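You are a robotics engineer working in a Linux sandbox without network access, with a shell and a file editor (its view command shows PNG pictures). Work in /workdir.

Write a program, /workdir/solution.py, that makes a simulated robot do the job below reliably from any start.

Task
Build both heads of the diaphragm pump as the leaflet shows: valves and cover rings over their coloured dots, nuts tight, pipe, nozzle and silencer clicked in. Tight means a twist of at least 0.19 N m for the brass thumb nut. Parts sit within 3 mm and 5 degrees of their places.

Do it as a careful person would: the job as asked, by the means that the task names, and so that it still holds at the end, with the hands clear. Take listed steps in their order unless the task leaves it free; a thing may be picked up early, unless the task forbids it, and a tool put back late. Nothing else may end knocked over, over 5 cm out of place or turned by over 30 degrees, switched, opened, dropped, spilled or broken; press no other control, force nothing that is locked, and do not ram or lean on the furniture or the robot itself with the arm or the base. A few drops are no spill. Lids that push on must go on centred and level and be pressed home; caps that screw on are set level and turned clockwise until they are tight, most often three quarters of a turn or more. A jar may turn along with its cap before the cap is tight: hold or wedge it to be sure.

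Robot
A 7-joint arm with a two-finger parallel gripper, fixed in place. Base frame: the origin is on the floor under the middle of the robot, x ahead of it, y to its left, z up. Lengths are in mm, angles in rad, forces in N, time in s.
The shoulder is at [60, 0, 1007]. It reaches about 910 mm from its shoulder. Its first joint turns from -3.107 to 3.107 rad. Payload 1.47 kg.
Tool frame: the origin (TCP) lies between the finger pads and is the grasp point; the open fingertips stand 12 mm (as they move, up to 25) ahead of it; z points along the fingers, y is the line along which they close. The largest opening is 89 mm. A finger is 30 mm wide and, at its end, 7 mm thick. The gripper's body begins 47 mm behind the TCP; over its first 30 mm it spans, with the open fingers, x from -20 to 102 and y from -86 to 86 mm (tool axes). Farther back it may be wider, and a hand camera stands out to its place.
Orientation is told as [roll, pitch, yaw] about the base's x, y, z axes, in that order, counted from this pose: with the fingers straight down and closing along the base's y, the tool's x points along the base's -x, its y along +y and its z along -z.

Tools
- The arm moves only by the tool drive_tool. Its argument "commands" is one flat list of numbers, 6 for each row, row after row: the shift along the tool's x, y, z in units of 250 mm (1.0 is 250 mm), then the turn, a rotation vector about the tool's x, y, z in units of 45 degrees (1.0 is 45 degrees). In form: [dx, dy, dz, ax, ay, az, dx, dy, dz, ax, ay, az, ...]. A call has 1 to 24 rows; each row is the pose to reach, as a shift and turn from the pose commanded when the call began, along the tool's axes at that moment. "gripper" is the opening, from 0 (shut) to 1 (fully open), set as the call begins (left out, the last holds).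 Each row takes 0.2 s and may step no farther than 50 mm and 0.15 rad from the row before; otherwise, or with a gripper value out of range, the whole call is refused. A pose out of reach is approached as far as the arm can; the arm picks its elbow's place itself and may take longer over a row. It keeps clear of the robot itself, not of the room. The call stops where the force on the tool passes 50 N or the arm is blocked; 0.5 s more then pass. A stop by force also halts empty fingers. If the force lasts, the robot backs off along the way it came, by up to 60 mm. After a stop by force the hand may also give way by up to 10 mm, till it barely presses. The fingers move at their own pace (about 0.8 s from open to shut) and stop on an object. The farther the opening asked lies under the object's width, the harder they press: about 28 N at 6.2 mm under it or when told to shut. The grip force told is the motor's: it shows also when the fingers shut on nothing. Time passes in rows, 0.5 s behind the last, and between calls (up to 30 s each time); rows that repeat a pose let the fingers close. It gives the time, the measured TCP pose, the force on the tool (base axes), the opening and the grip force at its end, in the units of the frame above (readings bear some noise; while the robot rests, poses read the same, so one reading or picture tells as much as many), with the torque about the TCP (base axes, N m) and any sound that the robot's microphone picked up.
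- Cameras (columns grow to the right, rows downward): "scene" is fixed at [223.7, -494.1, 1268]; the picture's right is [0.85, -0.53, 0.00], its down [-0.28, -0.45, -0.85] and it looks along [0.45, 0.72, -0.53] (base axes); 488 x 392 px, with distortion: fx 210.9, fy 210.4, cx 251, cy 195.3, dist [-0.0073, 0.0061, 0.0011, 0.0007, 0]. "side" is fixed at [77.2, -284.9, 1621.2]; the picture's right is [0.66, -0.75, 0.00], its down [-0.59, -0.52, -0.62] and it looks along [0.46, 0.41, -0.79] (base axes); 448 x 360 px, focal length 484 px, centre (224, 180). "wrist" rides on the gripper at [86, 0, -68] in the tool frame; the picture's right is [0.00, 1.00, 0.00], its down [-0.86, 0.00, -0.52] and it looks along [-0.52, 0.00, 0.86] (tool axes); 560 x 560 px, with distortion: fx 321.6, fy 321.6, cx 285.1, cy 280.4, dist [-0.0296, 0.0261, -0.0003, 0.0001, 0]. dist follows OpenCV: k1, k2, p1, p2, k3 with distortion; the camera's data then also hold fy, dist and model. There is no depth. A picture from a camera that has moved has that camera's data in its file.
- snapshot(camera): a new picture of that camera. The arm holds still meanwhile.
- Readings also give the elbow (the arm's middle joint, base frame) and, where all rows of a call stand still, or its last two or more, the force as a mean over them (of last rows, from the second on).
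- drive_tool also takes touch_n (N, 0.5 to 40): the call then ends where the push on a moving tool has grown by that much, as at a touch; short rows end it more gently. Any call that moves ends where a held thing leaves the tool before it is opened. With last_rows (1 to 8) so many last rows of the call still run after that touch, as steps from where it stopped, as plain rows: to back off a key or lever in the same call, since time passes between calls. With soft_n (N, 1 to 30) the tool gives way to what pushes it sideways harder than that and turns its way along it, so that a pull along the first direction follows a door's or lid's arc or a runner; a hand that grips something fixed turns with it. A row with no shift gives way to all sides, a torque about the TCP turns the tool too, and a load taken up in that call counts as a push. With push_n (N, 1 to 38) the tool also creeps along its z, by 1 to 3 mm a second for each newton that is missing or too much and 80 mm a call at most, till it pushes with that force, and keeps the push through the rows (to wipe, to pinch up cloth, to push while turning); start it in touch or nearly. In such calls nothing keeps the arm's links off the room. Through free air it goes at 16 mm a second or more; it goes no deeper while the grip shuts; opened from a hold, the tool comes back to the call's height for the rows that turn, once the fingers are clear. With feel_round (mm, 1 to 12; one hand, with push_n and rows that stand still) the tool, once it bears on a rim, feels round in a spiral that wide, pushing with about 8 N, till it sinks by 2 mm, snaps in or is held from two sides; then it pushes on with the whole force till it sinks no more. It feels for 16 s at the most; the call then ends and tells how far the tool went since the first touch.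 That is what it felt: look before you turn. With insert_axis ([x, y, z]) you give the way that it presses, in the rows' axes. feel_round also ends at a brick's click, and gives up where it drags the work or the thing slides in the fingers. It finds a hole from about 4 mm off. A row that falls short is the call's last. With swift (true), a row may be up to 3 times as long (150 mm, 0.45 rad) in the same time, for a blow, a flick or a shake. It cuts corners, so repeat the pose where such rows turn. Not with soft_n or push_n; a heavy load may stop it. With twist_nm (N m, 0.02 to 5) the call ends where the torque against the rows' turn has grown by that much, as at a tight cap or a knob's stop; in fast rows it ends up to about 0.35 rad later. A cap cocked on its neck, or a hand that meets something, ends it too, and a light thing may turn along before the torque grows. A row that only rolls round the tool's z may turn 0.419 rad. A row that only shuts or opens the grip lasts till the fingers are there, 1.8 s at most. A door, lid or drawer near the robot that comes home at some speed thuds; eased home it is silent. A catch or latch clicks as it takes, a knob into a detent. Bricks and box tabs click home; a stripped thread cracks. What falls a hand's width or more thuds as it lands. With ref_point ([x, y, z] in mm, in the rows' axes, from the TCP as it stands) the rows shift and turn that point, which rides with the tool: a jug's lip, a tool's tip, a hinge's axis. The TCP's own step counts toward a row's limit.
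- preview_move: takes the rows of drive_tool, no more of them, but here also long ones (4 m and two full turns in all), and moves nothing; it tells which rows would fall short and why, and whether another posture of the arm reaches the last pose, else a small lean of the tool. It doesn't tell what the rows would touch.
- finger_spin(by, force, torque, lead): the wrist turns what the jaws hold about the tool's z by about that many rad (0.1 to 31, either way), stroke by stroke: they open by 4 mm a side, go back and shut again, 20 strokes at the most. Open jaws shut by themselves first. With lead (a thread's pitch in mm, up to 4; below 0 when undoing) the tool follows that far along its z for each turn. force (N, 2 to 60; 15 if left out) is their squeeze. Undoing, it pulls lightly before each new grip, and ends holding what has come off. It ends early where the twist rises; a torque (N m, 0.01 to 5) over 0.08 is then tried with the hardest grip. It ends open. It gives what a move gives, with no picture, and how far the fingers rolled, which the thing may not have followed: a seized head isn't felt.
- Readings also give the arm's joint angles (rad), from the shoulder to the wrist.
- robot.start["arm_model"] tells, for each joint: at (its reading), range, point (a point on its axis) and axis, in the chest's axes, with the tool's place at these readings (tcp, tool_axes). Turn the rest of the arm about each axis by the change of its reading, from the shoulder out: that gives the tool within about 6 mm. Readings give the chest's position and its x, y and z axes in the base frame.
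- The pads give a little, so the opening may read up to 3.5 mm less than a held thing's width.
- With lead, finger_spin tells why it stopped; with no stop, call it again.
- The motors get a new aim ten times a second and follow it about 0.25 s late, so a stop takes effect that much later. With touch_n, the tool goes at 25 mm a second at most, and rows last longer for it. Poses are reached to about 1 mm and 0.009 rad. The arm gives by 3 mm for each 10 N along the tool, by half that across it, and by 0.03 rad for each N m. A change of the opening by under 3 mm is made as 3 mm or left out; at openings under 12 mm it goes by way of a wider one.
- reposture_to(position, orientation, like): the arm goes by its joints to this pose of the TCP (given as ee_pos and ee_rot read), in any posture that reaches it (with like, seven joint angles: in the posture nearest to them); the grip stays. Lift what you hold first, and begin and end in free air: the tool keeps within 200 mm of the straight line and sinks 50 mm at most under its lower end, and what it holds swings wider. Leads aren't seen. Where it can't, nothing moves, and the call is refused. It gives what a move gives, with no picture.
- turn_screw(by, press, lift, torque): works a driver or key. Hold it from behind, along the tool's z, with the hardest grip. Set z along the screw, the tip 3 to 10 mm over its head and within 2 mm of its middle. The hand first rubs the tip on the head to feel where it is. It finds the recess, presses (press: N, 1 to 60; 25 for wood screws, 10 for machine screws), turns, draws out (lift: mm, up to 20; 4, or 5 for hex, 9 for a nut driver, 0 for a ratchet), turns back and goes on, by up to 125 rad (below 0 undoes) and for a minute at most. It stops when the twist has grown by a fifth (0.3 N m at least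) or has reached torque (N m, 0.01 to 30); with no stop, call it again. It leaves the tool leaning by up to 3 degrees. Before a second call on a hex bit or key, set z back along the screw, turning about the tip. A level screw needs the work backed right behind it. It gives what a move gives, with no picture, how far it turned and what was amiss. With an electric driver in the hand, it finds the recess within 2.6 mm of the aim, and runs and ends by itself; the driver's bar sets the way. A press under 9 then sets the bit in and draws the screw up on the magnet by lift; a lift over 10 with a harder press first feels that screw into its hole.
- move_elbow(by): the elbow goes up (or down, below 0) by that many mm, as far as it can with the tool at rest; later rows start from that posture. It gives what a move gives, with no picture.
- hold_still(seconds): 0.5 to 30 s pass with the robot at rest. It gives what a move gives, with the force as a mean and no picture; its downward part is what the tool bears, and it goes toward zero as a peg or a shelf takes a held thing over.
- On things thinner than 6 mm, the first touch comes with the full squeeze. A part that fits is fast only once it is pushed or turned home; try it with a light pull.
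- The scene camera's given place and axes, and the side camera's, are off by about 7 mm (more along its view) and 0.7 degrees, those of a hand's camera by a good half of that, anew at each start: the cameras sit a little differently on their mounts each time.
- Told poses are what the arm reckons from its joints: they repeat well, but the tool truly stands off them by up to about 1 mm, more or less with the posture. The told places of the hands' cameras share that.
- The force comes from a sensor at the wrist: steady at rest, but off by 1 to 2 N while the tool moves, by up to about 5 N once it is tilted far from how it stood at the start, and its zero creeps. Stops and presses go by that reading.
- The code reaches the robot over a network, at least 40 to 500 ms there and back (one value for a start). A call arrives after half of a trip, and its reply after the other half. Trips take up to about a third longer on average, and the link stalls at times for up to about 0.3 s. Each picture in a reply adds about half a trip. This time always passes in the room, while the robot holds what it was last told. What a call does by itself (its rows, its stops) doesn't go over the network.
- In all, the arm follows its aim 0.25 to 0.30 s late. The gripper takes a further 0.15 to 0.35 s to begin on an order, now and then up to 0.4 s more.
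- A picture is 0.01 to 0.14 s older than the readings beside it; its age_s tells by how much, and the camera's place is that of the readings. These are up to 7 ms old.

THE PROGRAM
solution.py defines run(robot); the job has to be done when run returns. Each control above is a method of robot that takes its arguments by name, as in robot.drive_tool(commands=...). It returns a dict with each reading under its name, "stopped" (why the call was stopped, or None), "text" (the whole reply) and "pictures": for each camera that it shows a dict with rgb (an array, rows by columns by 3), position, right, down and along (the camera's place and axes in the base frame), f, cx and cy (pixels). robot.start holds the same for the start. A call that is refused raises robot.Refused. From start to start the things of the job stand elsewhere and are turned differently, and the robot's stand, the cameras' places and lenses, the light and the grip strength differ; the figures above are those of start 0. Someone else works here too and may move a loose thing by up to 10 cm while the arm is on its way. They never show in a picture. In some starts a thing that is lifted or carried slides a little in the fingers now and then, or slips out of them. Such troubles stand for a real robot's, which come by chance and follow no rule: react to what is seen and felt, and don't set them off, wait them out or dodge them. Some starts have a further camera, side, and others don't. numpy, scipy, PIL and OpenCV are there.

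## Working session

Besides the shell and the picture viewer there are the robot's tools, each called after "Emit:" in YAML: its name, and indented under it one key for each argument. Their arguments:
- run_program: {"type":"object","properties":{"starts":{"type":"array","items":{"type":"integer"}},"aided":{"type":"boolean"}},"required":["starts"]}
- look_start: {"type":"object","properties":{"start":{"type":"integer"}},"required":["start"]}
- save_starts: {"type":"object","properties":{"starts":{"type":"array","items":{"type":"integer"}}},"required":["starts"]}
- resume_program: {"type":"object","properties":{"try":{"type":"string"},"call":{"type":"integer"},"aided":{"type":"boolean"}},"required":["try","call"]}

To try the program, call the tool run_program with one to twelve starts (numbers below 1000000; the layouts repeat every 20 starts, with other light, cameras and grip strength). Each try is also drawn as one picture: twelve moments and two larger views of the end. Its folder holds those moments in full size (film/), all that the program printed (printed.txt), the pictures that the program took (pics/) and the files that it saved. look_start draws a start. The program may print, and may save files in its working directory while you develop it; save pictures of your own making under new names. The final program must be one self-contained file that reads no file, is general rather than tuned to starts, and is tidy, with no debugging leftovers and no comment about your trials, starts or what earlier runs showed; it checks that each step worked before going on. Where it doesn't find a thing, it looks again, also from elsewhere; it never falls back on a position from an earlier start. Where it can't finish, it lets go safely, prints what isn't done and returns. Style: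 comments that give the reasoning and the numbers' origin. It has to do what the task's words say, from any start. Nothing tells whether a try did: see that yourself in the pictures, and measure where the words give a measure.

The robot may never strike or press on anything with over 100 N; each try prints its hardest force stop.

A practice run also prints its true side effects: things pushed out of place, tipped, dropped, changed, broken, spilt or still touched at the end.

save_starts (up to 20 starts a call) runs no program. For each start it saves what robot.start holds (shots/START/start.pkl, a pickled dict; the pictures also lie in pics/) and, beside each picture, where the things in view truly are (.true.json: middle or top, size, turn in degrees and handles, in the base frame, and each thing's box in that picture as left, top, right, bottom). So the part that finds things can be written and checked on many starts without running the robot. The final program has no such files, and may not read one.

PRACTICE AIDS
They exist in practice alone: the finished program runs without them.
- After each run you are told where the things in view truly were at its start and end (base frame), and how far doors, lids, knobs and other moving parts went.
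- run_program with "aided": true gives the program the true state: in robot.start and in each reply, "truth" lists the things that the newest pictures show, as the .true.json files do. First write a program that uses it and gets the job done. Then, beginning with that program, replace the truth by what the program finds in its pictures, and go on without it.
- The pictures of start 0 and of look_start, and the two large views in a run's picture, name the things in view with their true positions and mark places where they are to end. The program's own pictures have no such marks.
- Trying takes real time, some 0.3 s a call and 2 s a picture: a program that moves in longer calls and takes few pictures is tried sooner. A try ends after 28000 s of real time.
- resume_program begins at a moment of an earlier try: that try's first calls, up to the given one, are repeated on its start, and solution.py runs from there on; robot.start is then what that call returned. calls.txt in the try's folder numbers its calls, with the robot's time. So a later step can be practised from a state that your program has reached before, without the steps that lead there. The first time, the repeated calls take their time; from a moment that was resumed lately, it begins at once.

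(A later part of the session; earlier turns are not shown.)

```bash
cd /workdir && ls -la . src dev && wc -l src/*.py && cat dev/build.sh
```

```text
.:
total 144
drwxr-xr-x  9 agent agent   4096 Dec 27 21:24 .
drwxr-xr-x 22 root  root    4096 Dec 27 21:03 ..
drwxr-xr-x  2 agent agent   4096 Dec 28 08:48 dev
drwxr-xr-x  2 agent agent   4096 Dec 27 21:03 pics
drwxr-xr-x 83 agent agent   4096 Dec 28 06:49 runs
drwxr-xr-x 22 agent agent   4096 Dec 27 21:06 shots
-rw-r--r--  1 agent agent 107566 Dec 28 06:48 solution.py
drwxr-xr-x  2 agent agent   4096 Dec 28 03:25 src
drwxr-xr-x  3 agent agent   4096 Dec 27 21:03 start0
drwxr-xr-x  4 agent agent   4096 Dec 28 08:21 tmp

dev:
total 252
drwxr-xr-x 2 agent agent 4096 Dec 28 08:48 .
drwxr-xr-x 9 agent agent 4096 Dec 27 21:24 ..
-rw-r--r-- 1 agent agent 2403 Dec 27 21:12 base.py
-rwxr-xr-x 1 agent agent  274 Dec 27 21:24 build.sh
-rw-r--r-- 1 agent agent  817 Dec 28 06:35 cal1.py
-rw-r--r-- 1 agent agent  801 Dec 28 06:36 cal2.py
-rw-r--r-- 1 agent agent 1783 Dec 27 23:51 col.py
-rw-r--r-- 1 agent agent 3462 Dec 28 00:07 det.py
-rw-r--r-- 1 agent agent 2175 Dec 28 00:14 det2.py
-rw-r--r-- 1 agent agent 2058 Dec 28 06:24 devhead.py
-rw-r--r-- 1 agent agent 5666 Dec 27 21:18 dims.py
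-rw-r--r-- 1 agent agent  237 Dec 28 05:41 ed.py
-rw-r--r-- 1 agent agent  437 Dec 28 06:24 grips.py
-rw-r--r-- 1 agent agent  890 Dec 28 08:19 leaf2.py
-rw-r--r-- 1 agent agent  333 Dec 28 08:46 leaf3.py
-rw-r--r-- 1 agent agent 1001 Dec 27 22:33 map1.py
-rw-r--r-- 1 agent agent  620 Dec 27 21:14 mos.py
-rw-r--r-- 1 agent agent 1595 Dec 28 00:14 off.py
-rw-r--r-- 1 agent agent  582 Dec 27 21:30 ov.py
-rw-r--r-- 1 agent agent 2836 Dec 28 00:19 plan1.py
-rw-r--r-- 1 agent agent 2312 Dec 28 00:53 plan2.py
-rw-r--r-- 1 agent agent 2262 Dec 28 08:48 plan3.py
-rw-r--r-- 1 agent agent 1711 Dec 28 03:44 plan4.py
-rw-r--r-- 1 agent agent 3262 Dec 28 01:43 prof.py
-rw-r--r-- 1 agent agent  577 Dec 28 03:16 replay.py
-rw-r--r-- 1 agent agent 1075 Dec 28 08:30 stat.py
-rw-r--r-- 1 agent agent  839 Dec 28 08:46 stuck.py
-rw-r--r-- 1 agent agent  272 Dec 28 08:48 stuck2.py
-rw-r--r-- 1 agent agent 1410 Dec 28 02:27 sum.py
-rw-r--r-- 1 agent agent 1980 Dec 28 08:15 surv.py
-rw-r--r-- 1 agent agent 1487 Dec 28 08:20 surv2.py
-rw-r--r-- 1 agent agent  829 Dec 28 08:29 surv3.py
-rw-r--r-- 1 agent agent  854 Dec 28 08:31 surv4.py
-rw-r--r-- 1 agent agent 3974 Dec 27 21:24 t1.py
-rw-r--r-- 1 agent agent  980 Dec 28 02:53 t10.py
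-rw-r--r-- 1 agent agent  713 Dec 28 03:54 t11.py
-rw-r--r-- 1 agent agent  497 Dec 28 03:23 t12.py
-rw-r--r-- 1 agent agent  656 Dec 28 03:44 t13.py
-rw-r--r-- 1 agent agent 1784 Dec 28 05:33 t14.py
-rw-r--r-- 1 agent agent  953 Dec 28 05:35 t15.py
-rw-r--r-- 1 agent agent 2069 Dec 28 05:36 t16.py
-rw-r--r-- 1 agent agent 4833 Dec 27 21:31 t2.py
-rw-r--r-- 1 agent agent  618 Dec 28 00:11 t3.py
-rw-r--r-- 1 agent agent 1887 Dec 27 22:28 t4.py
-rw-r--r-- 1 agent agent 4490 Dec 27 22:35 t5.py
-rw-r--r-- 1 agent agent 3524 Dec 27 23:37 t6.py
-rw-r--r-- 1 agent agent  976 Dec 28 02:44 t7.py
-rw-r--r-- 1 agent agent 1585 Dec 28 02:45 t8.py
-rw-r--r-- 1 agent agent  794 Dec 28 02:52 t9.py
-rw-r--r-- 1 agent agent 1109 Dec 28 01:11 tmp1.py
-rw-r--r-- 1 agent agent  698 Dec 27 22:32 truth.py
-rw-r--r-- 1 agent agent  719 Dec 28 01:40 v.py
-rw-r--r-- 1 agent agent 3873 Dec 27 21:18 vis.py
-rw-r--r-- 1 agent agent  564 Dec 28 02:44 wall.py
-rw-r--r-- 1 agent agent 1335 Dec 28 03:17 worlds.py
-rw-r--r-- 1 agent agent 3188 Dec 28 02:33 x_drop.py
-rw-r--r-- 1 agent agent 2523 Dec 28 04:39 x_lay.py
-rw-r--r-- 1 agent agent  734 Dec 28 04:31 x_near.py
-rw-r--r-- 1 agent agent  668 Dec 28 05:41 x_torque.py
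-rw-r--r-- 1 agent agent  591 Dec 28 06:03 x_torque2.py

src:
total 132
drwxr-xr-x 2 agent agent  4096 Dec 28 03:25 .
drwxr-xr-x 9 agent agent  4096 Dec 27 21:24 ..
-rw-r--r-- 1 agent agent 10176 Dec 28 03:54 10_geometry.py
-rw-r--r-- 1 agent agent 11243 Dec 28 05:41 20_kit.py
-rw-r--r-- 1 agent agent  9096 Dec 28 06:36 30_vision.py
-rw-r--r-- 1 agent agent 12810 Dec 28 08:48 35_finding.py
-rw-r--r-- 1 agent agent 12384 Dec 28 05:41 40_arm.py
-rw-r--r-- 1 agent agent 10220 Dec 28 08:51 50_planning.py
-rw-r--r-- 1 agent agent 16217 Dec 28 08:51 60_bench.py
-rw-r--r-- 1 agent agent 28119 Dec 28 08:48 70_building.py
   252 src/10_geometry.py
   200 src/20_kit.py
   174 src/30_vision.py
   246 src/35_finding.py
   264 src/40_arm.py
   200 src/50_planning.py
   292 src/60_bench.py
   541 src/70_building.py
  2169 total
#!/bin/bash
# usage: build.sh [extra.py]   (dev build)   |  build.sh final
cd /workdir
if [ "$1" = final ]; then cat src/*.py | grep -v '#DEV$' > solution.py
else cat dev/devhead.py src/*.py $1 > solution.py; fi
python3 -c "import ast;ast.parse(open('solution.py').read())"
```

```bash
cd /workdir && cat src/10_geometry.py src/20_kit.py
```

```text
from functools import cached_property, lru_cache
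from itertools import islice, product
from operator import itemgetter

import cv2
import numpy as np
from scipy.spatial.transform import Rotation

PI = np.pi


# ---------------------------------------------------------------------------
# Poses (4 x 4 matrices; mm and rad)
# ---------------------------------------------------------------------------

def pose_of(position, rotation):
    pose = np.eye(4)
    pose[:3, :3], pose[:3, 3] = rotation, position
    return pose


def frame(x=0.0, y=0.0, z=0.0, yaw=0.0):
    """An upright frame."""
    return pose_of((x, y, z), Rotation.from_euler("z", yaw).as_matrix())


def twist(step):
    """A shift and a rotation vector, six numbers, as a pose."""
    return pose_of(step[:3], Rotation.from_rotvec(step[3:]).as_matrix())


def tilted(about_x, about_y=0.0):
    return pose_of((0, 0, 0), Rotation.from_euler("xy", [about_x, about_y]).as_matrix())


def inverse(pose):
    return pose_of(-pose[:3, :3].T @ pose[:3, 3], pose[:3, :3].T)


def apply(pose, points):
    return np.asarray(points, float) @ pose[:3, :3].T + pose[:3, 3]


def raised(pose, height):
    return frame(z=height) @ pose


def at_height(pose, z):
    return raised(pose, z - pose[2, 3])


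def yaw_of(pose):
    return np.arctan2(pose[1, 0], pose[0, 0])


def lean_of(pose):
    """The angle between a frame's z and the vertical."""
    return np.arccos(np.clip(pose[2, 2], -1, 1))


def apart(a, b):
    """The level distance between two poses."""
    return np.linalg.norm(a[:2, 3] - b[:2, 3])


def wrap(angle):
    return (angle + PI) % (2 * PI) - PI


def unit(vectors):
    return vectors / np.maximum(np.linalg.norm(vectors, axis=-1, keepdims=True), 1e-9)


# ---------------------------------------------------------------------------
# Shapes: edges to match with a picture, and solids that hide or obstruct
# ---------------------------------------------------------------------------
# An edge is (points, tangents, radius). With a radius it is one side of a
# tube's outline, which moves round the tube with the viewpoint.

def ring(x, y, z, radius):
    count = int(16 + 3.2 * radius)
    angle = (np.arange(count) + 0.5) * 2 * PI / count
    c, s = np.cos(angle), np.sin(angle)
    return [(np.c_[x + radius * c, y + radius * s, np.full(count, z)],
             np.c_[-s, c, 0 * c], np.zeros(count))]


def line(a, b, radius=0.0, spacing=2.5):
    a, b = np.array(a, float), np.array(b, float)
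    count = max(3, int(np.linalg.norm(b - a) / spacing))
    share = (np.arange(count)[:, None] + 0.5) / count
    return [(a + (b - a) * share, np.tile(unit(b - a), (count, 1)), np.full(count, radius))]


def tube(a, b, radius, spacing=1.5):
    return line(a, b, radius, spacing) + line(b, a, radius, spacing)


def rectangle(half_x, half_y, z, corner):
    """The four straight sides of a rectangle with rounded corners."""
    x, y = half_x - corner, half_y - corner
    return [edge for s in (-1, 1)
            for edge in line((-x, s * half_y, z), (x, s * half_y, z))
            + line((s * half_x, -y, z), (s * half_x, y, z))]


def box(low, high):
    return [(False, np.array(low, float), np.array(high, float))]


def post(x, y, bottom, top, radius):
    return [(True, np.array([x - radius, y - radius, bottom], float),
             np.array([x + radius, y + radius, top], float))]


def surface(is_round, low, high, spacing):
    axes = [np.linspace(a, b, int(np.ceil((b - a) / spacing)) + 1) for a, b in zip(low, high)]
    grid = np.stack(np.meshgrid(*axes), axis=-1).reshape(-1, 3)
    grid = grid[np.any((grid == low) | (grid == high), axis=1)]
    if is_round:
        middle = (low + high)[:2] / 2
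        out = grid[:, :2] - middle
        grid[:, :2] = middle + unit(out) * np.abs(out).max(axis=1, keepdims=True)
    return grid


class Shape:
    def __init__(self, edges, solids):
        self.edges = edges
        self.points, self.tangents, self.radii = (
            np.concatenate([edge[i] for edge in edges or ring(0, 0, 0, 0)]) for i in range(3))
        self.solids = solids
        bounds = np.array([corner for _, *corners in solids for corner in corners])
        self.top, self.corners = bounds[:, 2].max(), np.array(list(product(*zip(bounds.min(0), bounds.max(0)))))

    @cached_property
    def skin(self):
        """Points on the solids, 5 mm apart at the most."""
        return np.concatenate([surface(*solid, 5) for solid in self.solids])

    def joined(self, other, offset):
        """This shape with another one added, shifted by offset."""
        return Shape(self.edges + [(other.points + offset, other.tangents, other.radii)],
                     self.solids + [(is_round, low + offset, high + offset) for is_round, low, high in other.solids])

    def outline(self, eye):
        """The edge points as seen from eye (in the shape's own frame)."""
        toward = eye - self.points
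        toward -= self.tangents * np.sum(toward * self.tangents, axis=1, keepdims=True)
        sine = self.radii[:, None] / np.linalg.norm(toward, axis=1, keepdims=True)
        toward = unit(toward)
        across = np.cross(self.tangents, toward) * np.sqrt(np.maximum(1 - sine ** 2, 0))
        return self.points + self.radii[:, None] * (toward * sine + across)

    def hides(self, points, eye, grow):
        """Whether the sight lines from points to eye cross a solid, grown by some mm."""
        ray = eye - points
        ray = np.where(np.abs(ray) < 1e-9, 1e-9, ray)
        hidden = np.zeros(len(points), bool)
        for is_round, low, high in self.solids:
            first, second = (low - grow - points) / ray, (high + grow - points) / ray
            enter = np.minimum(first, second).max(axis=1)
            leave = np.maximum(first, second).min(axis=1)
            if is_round:
                offset = points[:, :2] - (low + high)[:2] / 2
                radius = (high[0] - low[0]) / 2 + grow
                a, b = np.sum(ray[:, :2] ** 2, axis=1), np.sum(offset * ray[:, :2], axis=1)
                root = np.sqrt(np.maximum(b * b - a * (np.sum(offset ** 2, axis=1) - radius ** 2), 0))
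                enter, leave = np.maximum(enter, (-b - root) / a), np.minimum(leave, (root - b) / a)
            hidden |= np.minimum(leave, 1) > np.maximum(enter, 0)
        return hidden

    def distances(self, points, limit):
        """How near the points (in the shape's frame) come to each solid, up to limit; below 0 is inside."""
        least, most = points.min(axis=0) - limit, points.max(axis=0) + limit
        nearest = []
        for is_round, low, high in self.solids:
            if np.all(low < most) and np.all(high > least):
                offset = np.abs(points[points[:, 2] < high[2] + limit] - (low + high) / 2)
                out = offset - (high - low) / 2
                if is_round:
                    out = np.c_[np.hypot(offset[:, 0], offset[:, 1]) - (high - low)[0] / 2, out[:, 2]]
                nearest.append(np.min(np.linalg.norm(np.maximum(out, 0), axis=1) + np.minimum(out.max(axis=1), 0)))
        return [distance for distance in nearest if distance < limit]


def clearances(points, obstacles, limit):
    """The distances under limit between the points and the solids of the (shape, pose) pairs."""
    distances = []
    for shape, pose in obstacles:
        low = points[points[:, 2] < apply(pose, shape.corners)[:, 2].max() + limit]
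        distances += shape.distances(apply(inverse(pose), low), limit) if len(low) else []
    return np.array(distances)


def clearance(points, obstacles, limit):
    return clearances(points, obstacles, limit).min(initial=limit)


def lathe(sections, rings):
    """A turned body about z: sections are (bottom, top, radius), rings its round edges as (z, radius)."""
    sides = [edge for bottom, top, radius in sections if top - bottom > 4
             for edge in tube((0, 0, bottom + 1), (0, 0, top - 1), radius)]
    return Shape(sides + [edge for z, radius in rings for edge in ring(0, 0, z, radius)],
                 [solid for section in sections for solid in post(0, 0, *section)])


def ground(x, y, floor, things):
    """The height of the topmost solid at these places, of things that stand upright on floor."""
    heights = np.full(x.shape, float(floor))
    for shape, pose in things:
        local = apply(inverse(pose), np.stack([x, y, heights], axis=-1))[..., :2]
        for _, low, high in shape.solids if lean_of(pose) < 0.05 else ():
            inside = np.all((local > low[:2]) & (local < high[:2]), axis=-1)
            heights[inside] = np.maximum(heights[inside], pose[2, 3] + high[2])
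    return heights


class Pattern:
    """A thing's colours from above, in percent of the bench's, as measured in survey pictures.

    patches are rounded boxes, painted in order. They are matched at height
    over the bench, on a grid of cell mm, through yaws up to period (0 for a
    round thing). weights are those of brightness, red-green and yellow-blue.
    """

    def __init__(self, patches, height, cell, period, weights=(1, 1, 1), border=8):
        self.patches, self.height, self.cell, self.period = patches, height, cell, period
        self.weights, self.border = weights, border
        self.radius = max(np.hypot(abs(x) + half_x, abs(y) + half_y) + radius
                          for x, y, half_x, half_y, radius, _ in patches)

    def paint(self, x, y):
        """The colours at these places, and which of them lie within the border."""
        colours, window = np.full(x.shape + (3,), 100.0), np.zeros(x.shape, bool)
        for middle_x, middle_y, half_x, half_y, radius, colour in self.patches:
            distance = np.hypot(np.maximum(abs(x - middle_x) - half_x, 0), np.maximum(abs(y - middle_y) - half_y, 0))
            colours[distance <= radius] = colour
            window |= distance <= radius + self.border
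        return colours, window


def patch(x, y, half_x, half_y, colour):
    return [(x, y, half_x, half_y, 0, colour)]


def spot(x, y, radius, colour):
    return [(x, y, 0, 0, radius, colour)]


def shifted(patches, offset):
    return [(x + offset[0], y + offset[1], *rest) for x, y, *rest in patches]


# ---------------------------------------------------------------------------
# The kit. Sizes were measured by fitting these shapes to close pictures.
# ---------------------------------------------------------------------------

BENCH_Z = 720.0                 # first guess; the calibration measures it
DECK = 66.2                     # the crankcase's top face over the bench
STUD_TOP = 128.0
HEAD_X, STUD_Y, PORT_X = 55.0, 35.5, 14.0
BLOCK_H, COVER_H, TRAY_H = 24.0, 28.0, 17.0
SIDES = (-1, 1)

# The crankcase's frame: origin on the bench under the middle of the deck,
# x to the right as one faces the name plate, y toward the motor.
CASE = Shape(
    rectangle(88, 46, DECK, 9)
    + [edge for s in SIDES for radius in (5, 11) for edge in ring(s * HEAD_X, 0, DECK, radius)]
    + [edge for s in SIDES for t in SIDES
       for edge in tube((s * HEAD_X, t * STUD_Y, DECK + 4), (s * HEAD_X, t * STUD_Y, STUD_TOP - 2), 2.8, 3)],
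    box((-88, -46, 0), (88, 46, DECK)) + box((-37, 46, 0), (37, 146, 78)) + box((-22, 66, 70), (22, 116, 97))
    + [solid for s in SIDES for t in SIDES for solid in post(s * HEAD_X, t * STUD_Y, DECK, STUD_TOP, 2.8)])
CASE_PATCHES = (patch(0, 0, 88, 46, (90, 90, 93)) + patch(0, 84, 34, 38, (52, 68, 90))
                + patch(0, 133, 30, 11, (55, 55, 57)) + patch(0, 90, 18, 18, (68, 72, 78))
                + spot(-HEAD_X, 0, 11, (120, 120, 120)) + spot(HEAD_X, 0, 11, (120, 120, 120)))

TRAY = Shape(rectangle(90, 56, TRAY_H, 6), box((-90, -56, 0), (90, 56, TRAY_H)))
TRAY_PATCHES = patch(0, 0, 90, 56, (122, 123, 123))

# The leaflet is only an obstacle: an A3 sheet that leans back at 61 degrees.
# Its pattern is its pale lower margin, with bare bench in front and at both ends.
LEAFLET = Shape([edge for a, b in (((-210, 0), (210, 0)), ((-210, 0), (-210, 297)), ((210, 0), (210, 297)))
                 for edge in line((*a, 0), (*b, 0), spacing=8)], box((-210, 0, -150), (210, 297, 0)))
LEAFLET_LEAN = twist([0, 0, 0, np.radians(61), 0, 0])
LEAFLET_PATTERN = Pattern(patch(0, 0, 290, 16, (100, 100, 100)) + patch(0, 8, 210, 8, (150, 147, 138)),
                          height=5, cell=5, period=2 * PI, border=0)


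class Kind:
    """A sort of part. Its origin is the middle of the face that it rests on when fitted.

    patches are its colours when upright, pattern its looks on the bench, and
    period the turn after which it looks the same (0 if it is round).
    An upright part is gripped across its width, with the fingertips at one of
    the heights tips. A fallen one is gripped at one of the holds: a point, the
    axis along which the fingers close (0 for x, 2 for z) and the width there.
    rests are the tilts about x at which it can be let go so that it stays
    upright, on its side and upside down. marks are points that look red (1)
    or green (-1). A reversible part is the same at both ends.
    """

    def __init__(self, name, shape, patches, pattern, period, width, tips, holds, rests, marks=(), is_reversible=False):
        self.name, self.shape, self.patches, self.pattern, self.period = name, shape, patches, pattern, period
        self.width, self.tips, self.holds, self.rests, self.marks = width, tips, holds, rests, marks
        low, high = shape.skin.min(axis=0), shape.skin.max(axis=0)
        self.below = max(-low[2], 0)            # how far a stem reaches under the origin
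        self.middle = (low + high) / 2
        self.radius = np.linalg.norm(shape.skin - self.middle, axis=1).max()
        self.flip = frame(*self.middle) @ tilted(PI) @ frame(*-self.middle)
        self.is_plate, self.is_reversible = width > 50, is_reversible


# Let go at a slight tilt, a stubby part settles by itself; the valve would topple only at 0.6.
STUBBY_RESTS = ((0, 0.2), (PI / 2, PI / 2 + 0.2), (PI,))


def plate(name, height, rings, patches, period, marks=()):
    """rings are the round edges of its ports and hollows, as (x, z, radius)."""
    corners = [(s * 24, t * 40) for s in SIDES for t in SIDES]
    shape = Shape(rectangle(28, 44, height, 4) + rectangle(28, 44, 0, 4)
                  + [edge for corner in corners for edge in tube((*corner, 3), (*corner, height - 3), 4, 2.5)]
                  + [edge for s in SIDES for z in (0, height) for edge in ring(0, s * STUD_Y, z, 3.5)]
                  + [edge for x, z, radius in rings for edge in ring(x, 0, z, radius)],
                  box((-28, -44, 0), (28, 44, height)))
    holds = ([((0, y, height / 2), 0, 56) for y in (0, -30, 30)]
             + [((x, y, height / 2), 2, height) for x in (-16, 16) for y in (0, -30, 30)])
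    return Kind(name, shape, patches, Pattern(patches, height, 3, period), period, 56, (5, 11, height - 8), holds,
                ((0,), (PI / 2,), (PI,)), marks)


def ports(colour):
    return spot(-PORT_X, 0, 7.5, colour) + spot(PORT_X, 0, 7.5, colour)


def cover(name, colour):
    """Its green ring is on -x, its red ring on +x."""
    patches = (patch(0, 0, 28, 44, colour) + spot(-PORT_X, 0, 12, (80, 135, 100))
               + spot(PORT_X, 0, 12, (165, 90, 95)) + ports(0.7 * np.array(colour)))
    rings = [(s * PORT_X, z, radius) for s in SIDES for z, radius in ((COVER_H, 8), (COVER_H, 12), (0, 8))]
    marks = [(ring(s * PORT_X, 0, COVER_H, 10)[0][0], s) for s in SIDES]
    return plate(name, COVER_H, rings, patches, 2 * PI, marks)


def valve(name, colour):
    """Its shiny top may look white, and the yellow tape may lie under it: only red and green count."""
    rings = [(10 + s * z, radius) for s in SIDES for z, radius in ((10, 3.55), (10, 6.25), (9.1, 7), (0.75, 7))]
    shape = lathe([(0, 0.9, 6.25), (0.9, 19.1, 7), (19.1, 20, 6.25)], rings)
    patches = spot(0, 0, 7.5, colour)
    holds = [((0, 0, z), 0, 14) for z in (10, 5, 14.5, 17)] + [((0, 0, 10), 2, 20)]
    return Kind(name, shape, patches, Pattern(patches, 14, 2, 0, (0.15, 1.3, 0.2)), 0, 14, (12, 14), holds,
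                STUBBY_RESTS[:2], [(ring(0, 0, 17, 5.5)[0][0], np.sign(colour[0] - colour[1]))], True)


def diaphragm():
    """Let go at a tilt of up to 1.4, it drops onto its rim and stem."""
    shape = lathe([(-12, 0, 4), (0, 2, 23), (2, 10.6, 13), (10.6, 11.6, 12.2)],
                  [(-12, 4), (0, 23.1), (2, 23.1), (10.6, 13.1), (11.6, 12.2)])
    black = spot(0, 0, 23, (55, 54, 54))
    return Kind("diaphragm", shape, black + spot(0, 0, 13, (134, 131, 126)), Pattern(black, 10, 3, 0), 0, 26, (3.5,),
                [((0, 0, 7), 0, 26), ((0, 0, 1), 0, 46)], ((0,), (1.2, 1.3), (PI,)))


def nut():
    shape = lathe([(0, 5, 10), (5, 14.9, 12.3)], [(14.9, 3.3), (14.9, 12), (5, 12.3), (0, 10), (0, 3.3)])
    patches = spot(0, 0, 12.5, (152, 125, 67)) + spot(0, 0, 3.5, (90, 75, 45))
    holds = [((0, 0, z), 0, 24.6) for z in (10, 7, 13)] + [((0, 0, 7.5), 2, 15)]
    return Kind("thumb nut", shape, patches, Pattern(patches, 13, 2, 0, (0.5, 1, 1)), 0, 24.6, (4, 7), holds,
                STUBBY_RESTS)


# The pipe, the nozzle and the silencer have the same push-in stem and collar.
# The pipe's collars are chamfered.
STEM_RINGS = [(-12.6, 6.5), (-6.5, 7)]
PLUG = lathe([(-12.6, 0, 7), (0, 8.3, 10)], STEM_RINGS + [(0, 10), (8.3, 10)])
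PIPE_PLUG = lathe([(-12.6, 0, 7), (0, 7.2, 10), (7.2, 8.3, 9)], STEM_RINGS + [(0.5, 10), (7.2, 10), (8, 9.15)])


def pipe():
    """It lies on its collars and its bar, at a tilt of 1.75."""
    shape = Shape(tube((-26, 0, 34.4), (26, 0, 34.4), 5.9), box((-44, -4.2, 30.2), (44, 4.2, 38.6)))
    for s in SIDES:
        leg = Shape(tube((0, 0, 10), (0, 0, 20), 5.9), post(0, 0, 8.3, 34, 5.9))
        shape = shape.joined(PIPE_PLUG.joined(leg, np.zeros(3)), np.array([s * 41, 0, 0]))
    copper = (125, 85, 55)
    lying = patch(0, 20, 47, 6, copper) + patch(-41, -3, 7, 23, copper) + patch(41, -3, 7, 23, copper)
    holds = [((s * 41, 0, 6.5), 0, 20) for s in SIDES] + [((0, 0, 34.4), 2, 11.8)]
    return Kind("pipe", shape, patch(0, 0, 47, 7, copper), Pattern(lying, 10, 3, 2 * PI, (0.15, 1, 1)), PI, 11.8,
                (23.5,), holds, ((0,), (1.75,)))


def nozzle():
    """It lies on its collar and its tip, at a tilt of 1.75."""
    shape = PLUG.joined(lathe([(8.3, 33.5, 5.5)], [(33.5, 3.1)]), np.zeros(3))
    green = (44, 77, 49)
    holds = [((0, 0, 6.5), 0, 20), ((0, 0, 16), 0, 12), ((0, 0, 26), 0, 12), ((0, 0, 10.5), 2, 46)]
    return Kind("nozzle", shape, spot(0, 0, 10, green), Pattern(patch(0, 0, 22, 7, green), 10, 2, PI, (0.15, 1.3, 0.2)),
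                0, 12, (10.5,), holds, ((0,), (1.75,)))


def silencer():
    shape = PLUG.joined(lathe([(9, 42.5, 10.8)], [(42.5, 10.6)]), np.zeros(3))
    holds = [((0, 0, z), 0, 21.6) for z in (15, 25, 35)] + [((0, 0, 15), 2, 55)]
    return Kind("silencer", shape, spot(0, 0, 11, (66, 36, 36)),
                Pattern(patch(0, 0, 26, 10, (110, 55, 55)), 14, 3, PI, (0.15, 1.3, 0.2)),
                0, 22, (20,), holds, ((0,), (PI / 2,), (PI,)))


BLOCK = plate("valve block", BLOCK_H, [(-PORT_X, BLOCK_H, 7.3), (PORT_X, BLOCK_H, 7.3), (0, 0, 24)],
              patch(0, 0, 28, 44, (180, 169, 144)) + ports((113, 105, 88)), PI)
GREEN_VALVE, RED_VALVE = valve("green valve", (70, 118, 80)), valve("red valve", (140, 75, 72))
BLUE_COVER, SILVER_COVER = cover("blue cover", (46, 78, 129)), cover("silver cover", (148, 147, 146))
DIAPHRAGM, NUT, PIPE, NOZZLE, SILENCER = diaphragm(), nut(), pipe(), nozzle(), silencer()
PLUGS = (PIPE, NOZZLE, SILENCER)

# The tray's pockets hold these parts upright by their stems.
POCKETS = [(DIAPHRAGM, -62, 28), (DIAPHRAGM, 2, 28), (NOZZLE, 62, 28), (SILENCER, -62, -27), (PIPE, 21, -27)]


class Seat:
    """Where a part belongs, in the crankcase's frame.

    entry is how far over its seat the part first meets its stud or hole, and
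    rest how far over it stands till it is screwed or pressed home. guides are
    the fitted parts that have its hole (none: the crankcase has it).
    """

    def __init__(self, kind, x, y, z, entry, guides=(), rest=0.0):
        self.kind, self.entry, self.guides, self.rest = kind, entry, guides, rest
        self.offset, self.pose = np.array([x, y, z], float), frame(x, y, z)


def leaflet_steps():
    """The leaflet's steps in order; the seats within a step may be filled in any order.

    The dots on the crankcase read green, red, green, red from the left.
    """
    block_top = DECK + BLOCK_H
    cover_top = block_top + COVER_H
    diaphragms = [Seat(DIAPHRAGM, s * HEAD_X, 0, DECK, DIAPHRAGM.below) for s in SIDES]
    blocks = [Seat(BLOCK, s * HEAD_X, 0, DECK, STUD_TOP - DECK) for s in SIDES]
    valves = [Seat(kind, block.offset[0] + x, 0, block_top - 9.5, 9.5, [block])
              for block in blocks for kind, x in ((GREEN_VALVE, -PORT_X), (RED_VALVE, PORT_X))]
    covers = [Seat(kind, s * HEAD_X, 0, block_top, STUD_TOP - block_top)
              for s, kind in zip(SIDES, (BLUE_COVER, SILVER_COVER))]
    nuts = [Seat(NUT, s * HEAD_X, t * STUD_Y, cover_top, STUD_TOP - cover_top, rest=5.5)
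            for s in SIDES for t in SIDES]
    pipe = [Seat(PIPE, 0, 0, cover_top, PIPE.below, covers, rest=2)]
    ends = [Seat(kind, s * (HEAD_X + PORT_X), 0, cover_top, kind.below, [under], rest)
            for s, kind, under, rest in zip(SIDES, (NOZZLE, SILENCER), covers, (7, 3))]
    return [diaphragms, blocks, valves, covers, nuts, pipe, ends]
```

```bash
cd /workdir && cat src/30_vision.py src/35_finding.py
```

```text
# ---------------------------------------------------------------------------
# Fitting shapes to pictures
# ---------------------------------------------------------------------------

# The wrist camera's told place and axes in the tool frame, from comparing
# told camera poses with told tool poses.
MOUNT = pose_of((86.55, 0.0, -67.5), np.array(
    [[0, 1, 0], [-0.85568, 0, -0.5175], [-0.5175, 0, 0.85568]]).T)


class View:
    """A wrist picture, with the tool's pose and the hand's opening at that moment."""

    def __init__(self, picture, gap, correction):
        self.rgb = picture["rgb"].astype(np.float32)
        # The square root evens out edges in shadow and edges in light.
        self.tones = 20 * np.sqrt(self.rgb + 8)
        axes = np.column_stack([picture["right"], picture["down"], picture["along"]])
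        self.told = pose_of(picture["position"], Rotation.from_matrix(axes).as_matrix())
        self.tool = self.told @ inverse(MOUNT)
        self.camera = self.told @ correction
        self.gap = gap
        self.focal = np.array([picture["f"], picture.get("fy", picture["f"])])
        self.centre = np.array([picture["cx"], picture["cy"]]) - 0.5
        self.lens = np.array(picture.get("dist", np.zeros(5)), float)

    @property
    def eye(self):
        return self.camera[:3, 3]

    def project(self, points):
        local = (points - self.eye) @ self.camera[:3, :3]
        depth = np.maximum(local[..., 2], 1e-3)
        x, y = np.clip(local[..., 0] / depth, -2, 2), np.clip(local[..., 1] / depth, -2, 2)
        k1, k2, p1, p2, k3 = self.lens
        r2 = x * x + y * y
        radial = 1 + r2 * (k1 + r2 * (k2 + r2 * k3))
        return self.centre + self.focal * np.stack(
            [x * radial + 2 * p1 * x * y + p2 * (r2 + 2 * x * x),
             y * radial + 2 * p2 * x * y + p1 * (r2 + 2 * y * y)], axis=-1)

    def on_plane(self, pixels, z):
        """Where the rays through these pixels meet the level plane at z."""
        normal = (np.array(pixels, float).reshape(-1, 1, 2) - self.centre) / self.focal
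        flat = cv2.undistortPoints(normal, np.eye(3), self.lens).reshape(-1, 2)
        rays = np.c_[flat, np.ones(len(flat))] @ self.camera[:3, :3].T
        return self.eye + rays * ((z - self.eye[2]) / np.minimum(rays[:, 2], -1e-3))[:, None]

    def shows(self, points, others=()):
        """Whether points are in the frame and hidden neither by the hand nor by others."""
        pixels = self.project(points)
        seen = np.all((pixels > 5) & (pixels < np.array(self.rgb.shape[1::-1]) - 6), axis=1)
        for shape, pose in [(hand_shape(round(self.gap)), self.tool), *others]:
            back = inverse(pose)
            seen &= ~shape.hides(apply(back, points), apply(back, self.eye), 0.8)
        return seen

    def edges_of(self, shape, pose, others=()):
        """The shape's visible edge points, their pixels and the edges' normals in the picture."""
        eye = apply(inverse(pose), self.eye)
        local = shape.outline(eye)
        points = apply(pose, local)
        seen = ~shape.hides(local, eye, -0.4) & self.shows(points, others)
        points, tangents = points[seen], shape.tangents[seen] @ pose[:3, :3].T
        pixels = self.project(points)
        along = unit(self.project(points + 0.2 * tangents) - pixels)
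        return points, pixels, along[:, ::-1] * [1, -1]

    def find_edges(self, pixels, normals, reach):
        """Along each normal: the offset (px) and the strength of the likeliest edge."""
        steps = np.arange(-reach - 1.5, reach + 1.51, 0.5)
        spots = pixels[:, None] + steps[:, None] * normals[:, None]
        along = (normals[:, ::-1] * [1, -1])[:, None]
        profile = sum(sample(self.tones, spots + side * along) for side in (-1, 0, 1)) / 3
        slope = np.sqrt(np.mean((profile[:, 2:] - profile[:, :-2]) ** 2, axis=2))
        middle, steps = slope[:, 1:-1], steps[2:-2]
        is_peak = (middle >= slope[:, :-2]) & (middle > slope[:, 2:])
        merit = is_peak * np.sqrt(middle) * np.exp(-0.5 * (steps / (0.8 * reach)) ** 2)
        rows, best = np.arange(len(pixels)), merit.argmax(axis=1)
        before, peak, after = (slope[rows, best + i] for i in range(3))
        fine = 0.25 * (before - after) / np.minimum(before - 2 * peak + after, -1e-6)
        return steps[best] + np.clip(fine, -0.5, 0.5), np.where(merit[rows, best] > 0, peak, 0)

    def matches(self, shape, pose, others, reach):
        """Points, their misses (px), their weights and the misses' slope by position."""
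        points, pixels, normals = self.edges_of(shape, pose, others)
        if len(points) == 0:
            return points, np.zeros(0), np.zeros(0), points
        miss, strength = self.find_edges(pixels, normals, reach)
        slope = np.column_stack([np.sum((self.project(points + 0.01 * axis) - pixels) * normals, axis=1)
                                 for axis in np.eye(3)]) / 0.01
        # The cameras' grain makes slopes of up to about 3.
        return points, miss, np.clip((strength - 3) / 5, 0, 1), slope


def sample(image, pixels, method=cv2.INTER_CUBIC):
    pixels = pixels.astype(np.float32)
    return cv2.remap(image, pixels[..., 0], pixels[..., 1], method, borderMode=cv2.BORDER_REPLICATE)


def motion_slope(points, slope, pivot):
    """The misses' slope by a shift and turn along the axes of the frame pivot."""
    axes = pivot[:3, :3]
    return np.c_[slope @ axes, np.cross(points - pivot[:3, 3], slope) @ axes]


def solve_robustly(slopes, misses, weights, scale, stiffness, pull):
    """The step that best explains the misses; those beyond scale (px) fade out (Cauchy)."""
    step = np.zeros(slopes.shape[1])
    for round_ in range(6):
        fade = weights / (1 + ((misses - slopes @ step) / (scale * (3 if round_ == 0 else 1))) ** 2)
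        normal = slopes.T @ (slopes * fade[:, None]) + np.diag(stiffness)
        step = np.linalg.solve(normal, slopes.T @ (fade * misses) - stiffness * pull)
    return step


class Fit:
    """A shape's pose, refined from a guess on the edges in some views.

    spread is how far the guess may be off (three shifts, three turns) along
    the axes of pivot, a frame given in the shape's own. share is the part of
    the visible edge that lies on an edge of the pictures in the end.
    """

    def __init__(self, views, shape, guess, spread, others=(), pivot=np.eye(4), reaches=(5, 3, 2, 1.5)):
        def matches(reach):
            return map(np.concatenate, zip(*(view.matches(shape, self.pose, others, reach) for view in views)))

        stiffness = 1 / np.maximum(spread, 1e-5) ** 2
        self.pose, self.step = guess, np.zeros(6)
        for reach in reaches:
            points, miss, weight, slope = matches(reach)
            self.step += solve_robustly(motion_slope(points, slope, self.pose @ pivot), miss, weight,
                                        max(0.5, reach / 3), stiffness, self.step)
            self.pose = guess @ pivot @ twist(self.step) @ inverse(pivot)
        _, miss, weight, _ = matches(2)
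        self.count = len(miss)
        self.share = np.sum(weight * (np.abs(miss) < 0.9)) / max(len(miss), 12)


def adjust_jointly(views, shape, pose, correction, height_spread):
    """The camera's correction and the pump's pose that suit all the views at once, and the share of edges found.

    The views keep the cameras so found.
    """
    # Expected errors: the mount 4 mm (more along its view) and 0.4 degrees;
    # the crankcase stands level; each told pose is good to 0.15 mm.
    spread = np.r_[4, 4, 10, np.full(3, 0.008), 20, 20, height_spread, 0.002, 0.002, 0.2, np.full(3 * len(views), 0.15)]
    total = np.zeros(len(spread))
    for reach in (9, 7, 5, 4, 3, 2, 2, 1.5):
        slopes, misses, weights = [], [], []
        for i, view in enumerate(views):
            view.camera = frame(*total[12 + 3 * i:15 + 3 * i]) @ view.told @ correction @ twist(total[:6])
            points, miss, weight, slope = view.matches(shape, pose @ twist(total[6:12]), (), reach)
            block = np.zeros((len(miss), len(spread)))
            block[:, :6] = -motion_slope(points, slope, view.camera)
            block[:, 6:12] = motion_slope(points, slope, pose @ twist(total[6:12]))
            block[:, 12 + 3 * i:15 + 3 * i] = -slope
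            slopes.append(block), misses.append(miss), weights.append(weight)
        miss, weight = np.concatenate(misses), np.concatenate(weights)
        total += solve_robustly(np.vstack(slopes), miss, weight, max(0.5, reach / 3), spread ** -2, total)
    share = np.mean(weight * (np.abs(miss) < 0.9))
    return correction @ twist(total[:6]), pose @ twist(total[6:12]), share


def calibrate(views, shape, pose, correction, height_spread):
    """The best joint adjustment from poses round the guess; from 10 mm off, one may lock onto the wrong edges."""
    def adjusted(start):
        return adjust_jointly(views, shape, start, correction, height_spread)

    starts = [pose @ frame(x, y) for x, y in product((0, -9, 9), repeat=2)]
    return adjusted(max(starts, key=lambda start: adjusted(start)[2]))


# ---------------------------------------------------------------------------
# Finding things: colour patterns matched with a top view made of several pictures
# ---------------------------------------------------------------------------

MAP_LOW, MAP_HIGH = np.array([120.0, -600.0]), np.array([1000.0, 740.0])      # all that the arm can reach


def shade_and_hue(tones, weights):
    """Log colours as brightness, red-green and yellow-blue."""
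    mix = np.array([[1 / 3, 1 / 3, 1 / 3], [1, -1, 0], [0.5, 0.5, -1]]) * np.array(weights)[:, None]
    return (tones @ mix.T).astype(np.float32)


def bench_tone(views):
    """The log colour of the bench: the commonest one above the fingers, found by mean shift."""
    tones = np.concatenate([np.log(view.rgb[:400:6, ::6].reshape(-1, 3) + 8) for view in views])
    mode = np.median(tones, axis=0)
    for _ in range(4):
        distance = np.linalg.norm(shade_and_hue(tones - mode, (0.3, 1, 1)), axis=1)
        mode = np.median(tones[distance < np.percentile(distance, 30)], axis=0)
    return mode


def top_view(views, bench, pattern, others, supports):
    """Log colours over the bench's, on a grid at the pattern's height over the bench and the supports.

    Only what lies at that height shows alike in all the pictures, so their
    median keeps it and blurs the rest.
    """
    cell = pattern.cell
    x, y = np.meshgrid(*(np.arange(low, high, cell) for low, high in zip(MAP_LOW, MAP_HIGH)))
    grid = np.stack([x, y, ground(x, y, bench, supports) + pattern.height], axis=-1)
    coarse = grid[::int(8 / cell), ::int(8 / cell)]
    layers = []
    for view in views:
        pixels = view.project(grid)
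        seen = view.shows(coarse.reshape(-1, 3), others).reshape(coarse.shape[:2]).astype(np.uint8)
        seen = cv2.resize(cv2.erode(seen, np.ones((3, 3))), x.shape[::-1], interpolation=cv2.INTER_NEAREST)
        layer = np.log(sample(cv2.GaussianBlur(view.rgb, (0, 0), cell / 4), pixels, cv2.INTER_LINEAR) + 8)
        layer[(seen == 0) | (pixels[..., 1] > 470)] = np.nan
        layers.append(layer)
    layers = np.sort(layers, axis=0)
    count = np.maximum(np.sum(~np.isnan(layers), axis=0, keepdims=True), 1)
    median = sum(np.take_along_axis(layers, middle, 0)[0] for middle in ((count - 1) // 2, count // 2)) / 2
    return np.nan_to_num(median - bench_tone(views))


def match_pattern(views, pattern, bench, others, supports=()):
    """For each cell of the top view, the pattern's best score (1 is perfect) and its yaw there.

    The score is Dice's, 2 a.b / (a.a + b.b), over the pattern and a border of
    bench round it; the mean brightness is left out.
    """
    cell = pattern.cell
    seen = shade_and_hue(top_view(views, bench, pattern, others, supports), pattern.weights)
    energy = np.sum(seen ** 2, axis=-1)
    half = int((pattern.radius + pattern.border) / cell) + 1
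    fine = np.arange(-3 * half - 1, 3 * half + 2) * cell / 3
    x, y = np.meshgrid(fine, fine)
    best, yaws = np.full(energy.shape, -1, np.float32), np.zeros(energy.shape)

    def shrunk(image):
        return cv2.resize(image.astype(np.float32), (2 * half + 1,) * 2, interpolation=cv2.INTER_AREA)

    def summed(image, kernel):
        return cv2.filter2D(image, -1, kernel, borderType=cv2.BORDER_CONSTANT)

    # One step of yaw moves the pattern's farthest corner by two cells.
    for yaw in np.arange(0, pattern.period or 0.01, 2 / half):
        colours, window = pattern.paint(x * np.cos(yaw) + y * np.sin(yaw), y * np.cos(yaw) - x * np.sin(yaw))
        wanted, window = shade_and_hue(np.log(shrunk(colours) / 100), pattern.weights), shrunk(window)
        wanted[..., 0] -= np.average(wanted[..., 0], weights=window)
        common = sum(summed(seen[..., i], wanted[..., i] * window) for i in range(3))
        score = 2 * common / (summed(energy, window) - summed(seen[..., 0], window) ** 2 / window.sum()
                              + np.sum(wanted ** 2 * window[..., None]))
        yaws[score > best] = yaw
        best = np.maximum(best, score)
    return best, yaws


def peaks(scores, yaws, pattern, bench, least):
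    """Scores and poses of the local best matches, the best first."""
    size = 2 * int(min(pattern.radius, 25) / pattern.cell) + 1
    rows, columns = np.nonzero((scores > least) & (scores == cv2.dilate(scores, np.ones((size, size)))))
    found = [(scores[row, column], frame(*MAP_LOW + pattern.cell * np.array([column, row]), bench, yaws[row, column]))
             for row, column in zip(rows, columns)]
    return sorted(found, key=itemgetter(0), reverse=True)


def candidates(views, pattern, bench, least, others=()):
    return peaks(*match_pattern(views, pattern, bench, others), pattern, bench, least)


def remoteness(pose, anchors):
    """A penalty for lying far from all the anchors.

    The kit lies within about 340 mm of the crankcase or the tray. Another job's
    things, some of which look like parts, begin about 480 mm from them.
    """
    return max(min(apart(pose, anchor) for anchor in anchors) - 320, 0) / 250


def find(views, shape, pattern, bench, others, anchors):
    """Merits and upright poses where both the colours and the edges suit, the likeliest first."""
    spread = [4, 4, 0, 0, 0, 0.05 if pattern.period else 0]
    free = [(score - remoteness(pose, anchors), pose) for score, pose in candidates(views, pattern, bench, 0.45, others)
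            if clearance(raised(pose, 5)[None, :3, 3], others, 5) == 5]
    rated = []
    for score, pose in sorted(free, key=itemgetter(0), reverse=True)[:16]:
        fit = Fit(views, shape, pose, spread, others, reaches=(4, 3, 2, 1.5))
        # Real things reach a sum of 1.2 (in blurred pictures) to 1.9.
        if score + fit.share > 1.05:
            rated.append((score + fit.share, fit.pose))
    found = []
    for merit, pose in sorted(rated, key=itemgetter(0), reverse=True):
        log("   candidate", pose[:2, 3], np.degrees(wrap(yaw_of(pose))), merit)  #DEV
        if all(apart(pose, other) > pattern.radius for _, other in found):
            found.append((merit, pose))
    return found


def find_leaflet(views, bench, others, case):
    """It faces the robot from up to 300 mm behind the crankcase; other leaflets and the wall's foot lie farther off.

    Its long margin tells little about where it lies along it, so the fit starts from several places.
    """
    guesses = [(score - max(apart(pose, case) - 300, 0) / 150, pose)
               for score, pose in candidates(views, LEAFLET_PATTERN, bench, 0.5, others)
               if np.cos(yaw_of(pose) + PI / 2 - bearing(pose[:3, 3])) > 0.5]
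    rated = []
    for (score, pose), x in product(sorted(guesses, key=itemgetter(0), reverse=True)[:3], (0, -25, 25, -50, 50)):
        fit = Fit(views, LEAFLET, pose @ frame(x) @ LEAFLET_LEAN, [15, 8, 0, 0, 0, 0.05], others, inverse(LEAFLET_LEAN),
                  reaches=(12, 8, 5, 3, 2))
        rated.append((score + fit.share, fit.pose))
    log("   leaflet", [(pose[:2, 3].round(), round(float(merit), 2)) for merit, pose in rated])  #DEV
    # The leaflet reaches a sum of 1.15 to 1.65.
    return [pose for merit, pose in sorted(rated, key=itemgetter(0), reverse=True)[:1] if merit > 1]


# ---------------------------------------------------------------------------
# Finding how a part lies, whichever way it has fallen
# ---------------------------------------------------------------------------

def edge_maps(view, blur):
    """For eight directions: how near each pixel is to an edge across it; 1 on the edge, fading over blur px."""
    across, down = (cv2.Sobel(view.tones, cv2.CV_32F, *order) for order in ((1, 0), (0, 1)))
    slope = np.sqrt(np.mean((across + 1j * down) ** 2, axis=2))
    # Sobel's weights sum to 8; slopes of 3 are grain.
    edges = cv2.Canny(np.int16(slope.real), np.int16(slope.imag), 8 * 3, 8 * 5, L2gradient=True) > 0
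    maps = []
    for direction in np.arange(8) * PI / 8:
        suits = edges & (np.abs(np.cos(np.angle(slope) - direction)) > np.cos(0.35))
        maps.append(np.exp(-0.5 * (cv2.distanceTransform(np.uint8(~suits), cv2.DIST_L2, 3) / blur) ** 2))
    return np.array(maps)


def resting(kind, attitude):
    """The part in that attitude, touching the plane z = 0 with its middle over the origin."""
    pose = attitude @ frame(*-kind.middle)
    return raised(pose, -apply(pose, kind.shape.skin)[:, 2].min())


def attitudes(kind):
    """A round part may point anywhere; the others lie on one of their faces, or lean a little from it."""
    step = min(0.3, 7 / kind.radius)
    if not kind.period:
        return [frame(yaw=yaw) @ tilted(tilt) for tilt in np.linspace(0, PI, 13)
                for yaw in np.arange(0, 2 * PI, step / max(np.sin(tilt), 0.01))]
    faces = [tilted(tilts[0]) for tilts in kind.rests] + [tilted(0, PI / 2)] * kind.is_plate
    return [frame(yaw=yaw) @ tilted(*lean) @ face for face in faces for yaw in np.arange(0, 2 * PI, step)
            for lean in ((0, 0), (0.3, 0), (-0.3, 0), (0, 0.3), (0, -0.3))]


def rough_poses(views, kind, foot, taken):
    """The poses that put most of the part's edges near the pictures' edges.

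    They lie round foot, a point on its support; it may also have sunk into a
    hole. taken are the middles of other parts, which it must not be mistaken for.
    """
    step = 1.5 + kind.radius / 12
    shifts = step * np.array(list(product(range(-4, 5), range(-4, 5), range(-5, 5))))
    maps = [edge_maps(view, 0.5 * step * view.focal[0] / np.linalg.norm(view.eye - foot)) for view in views]
    offsets = [np.rint(view.project(foot + shifts) - view.project(foot)).astype(int) for view in views]
    rated = []
    for attitude in attitudes(kind):
        pose, total, count = frame(*foot) @ resting(kind, attitude), 0, 0
        for view, nearness, offset in zip(views, maps, offsets):
            _, pixels, normals = view.edges_of(kind.shape, pose)
            direction = np.rint(np.arctan2(normals[:, 1], normals[:, 0]) * 8 / PI).astype(int) % 8
            rows, columns = nearness.shape[1:]
            index = (direction * rows * columns + np.rint(pixels).astype(int) @ (1, columns))[:, None]
            total += nearness.take(index + offset @ (1, columns), mode="clip").sum(axis=0)
            count += len(pixels)
        total *= np.linalg.norm(apply(pose, kind.middle) + shifts[:, None] - taken, axis=2).min(axis=1, initial=9) >= 9
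        rated.append((total.max() / max(count, 1), frame(*shifts[total.argmax()]) @ pose))
    return [pose for _, pose in sorted(rated, key=itemgetter(0), reverse=True)[:16]]


def level_pivot(kind, pose):
    """A level frame at the part's middle, given in the part's own."""
    return inverse(pose) @ frame(*apply(pose, kind.middle), yaw_of(pose))


def locate(views, kind, foot, others, taken):
    """The best fit of the part near foot. Upside down it differs only by a few edges, so both ways up are tried."""
    def fitted(pose):
        return Fit(views, kind.shape, pose, [3, 3, 3, 0.2, 0.2, 0.2], others, frame(*kind.middle), (6, 4, 3, 2, 1.5))

    def hits_over_misses(fit):
        return fit.count * (fit.share - 0.6)

    best = max(map(fitted, rough_poses(views, kind, foot, taken)), key=hits_over_misses)
    flipped = fitted(best.pose @ kind.flip)
    log("   located", kind.name, [(apply(f.pose, kind.middle), round(np.degrees(lean_of(f.pose))), round(float(f.share), 2), f.count) for f in (best, flipped)])  #DEV
    return max(best, flipped, key=hits_over_misses)


def settled(kind, pose, bench):
    """The pose without a fit's noise: a face that is nearly level is level, and what nearly touches the bench does."""
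    if kind.is_reversible and lean_of(pose) > PI / 2:
        pose = pose @ kind.flip
    # A round part's x is made level.
    turn = (pose if kind.period else frame(yaw=np.arctan2(pose[0, 2], -pose[1, 2])) @ tilted(lean_of(pose)))[:3, :3]
    up = max([*turn.T, *-turn.T], key=itemgetter(2))
    if up[2] > np.cos(0.1):
        turn = Rotation.from_rotvec(np.cross(up, (0, 0, 1))).as_matrix() @ turn
    pose = pose_of(apply(pose, kind.middle) - turn @ kind.middle, turn)
    gap = foot_of(kind, pose)[2] - bench
    return raised(pose, -gap) if gap < 2.5 else pose


def foot_of(kind, pose):
    """The point under the part's middle that is as low as its lowest."""
    return np.r_[apply(pose, kind.middle)[:2], apply(pose, kind.shape.skin)[:, 2].min()]


def colours_suit(views, kind, pose):
    """Whether the part's red marks look red and its green marks green, taken together."""
    redness = 0
    for points, sign in kind.marks:
        for view in views:
            colours = sample(view.rgb, view.project(apply(pose, points))[None], cv2.INTER_LINEAR)
            redness += sign * np.mean(shade_and_hue(np.log(colours + 8), (1, 1, 1))[..., 1])
    return redness >= 0
```

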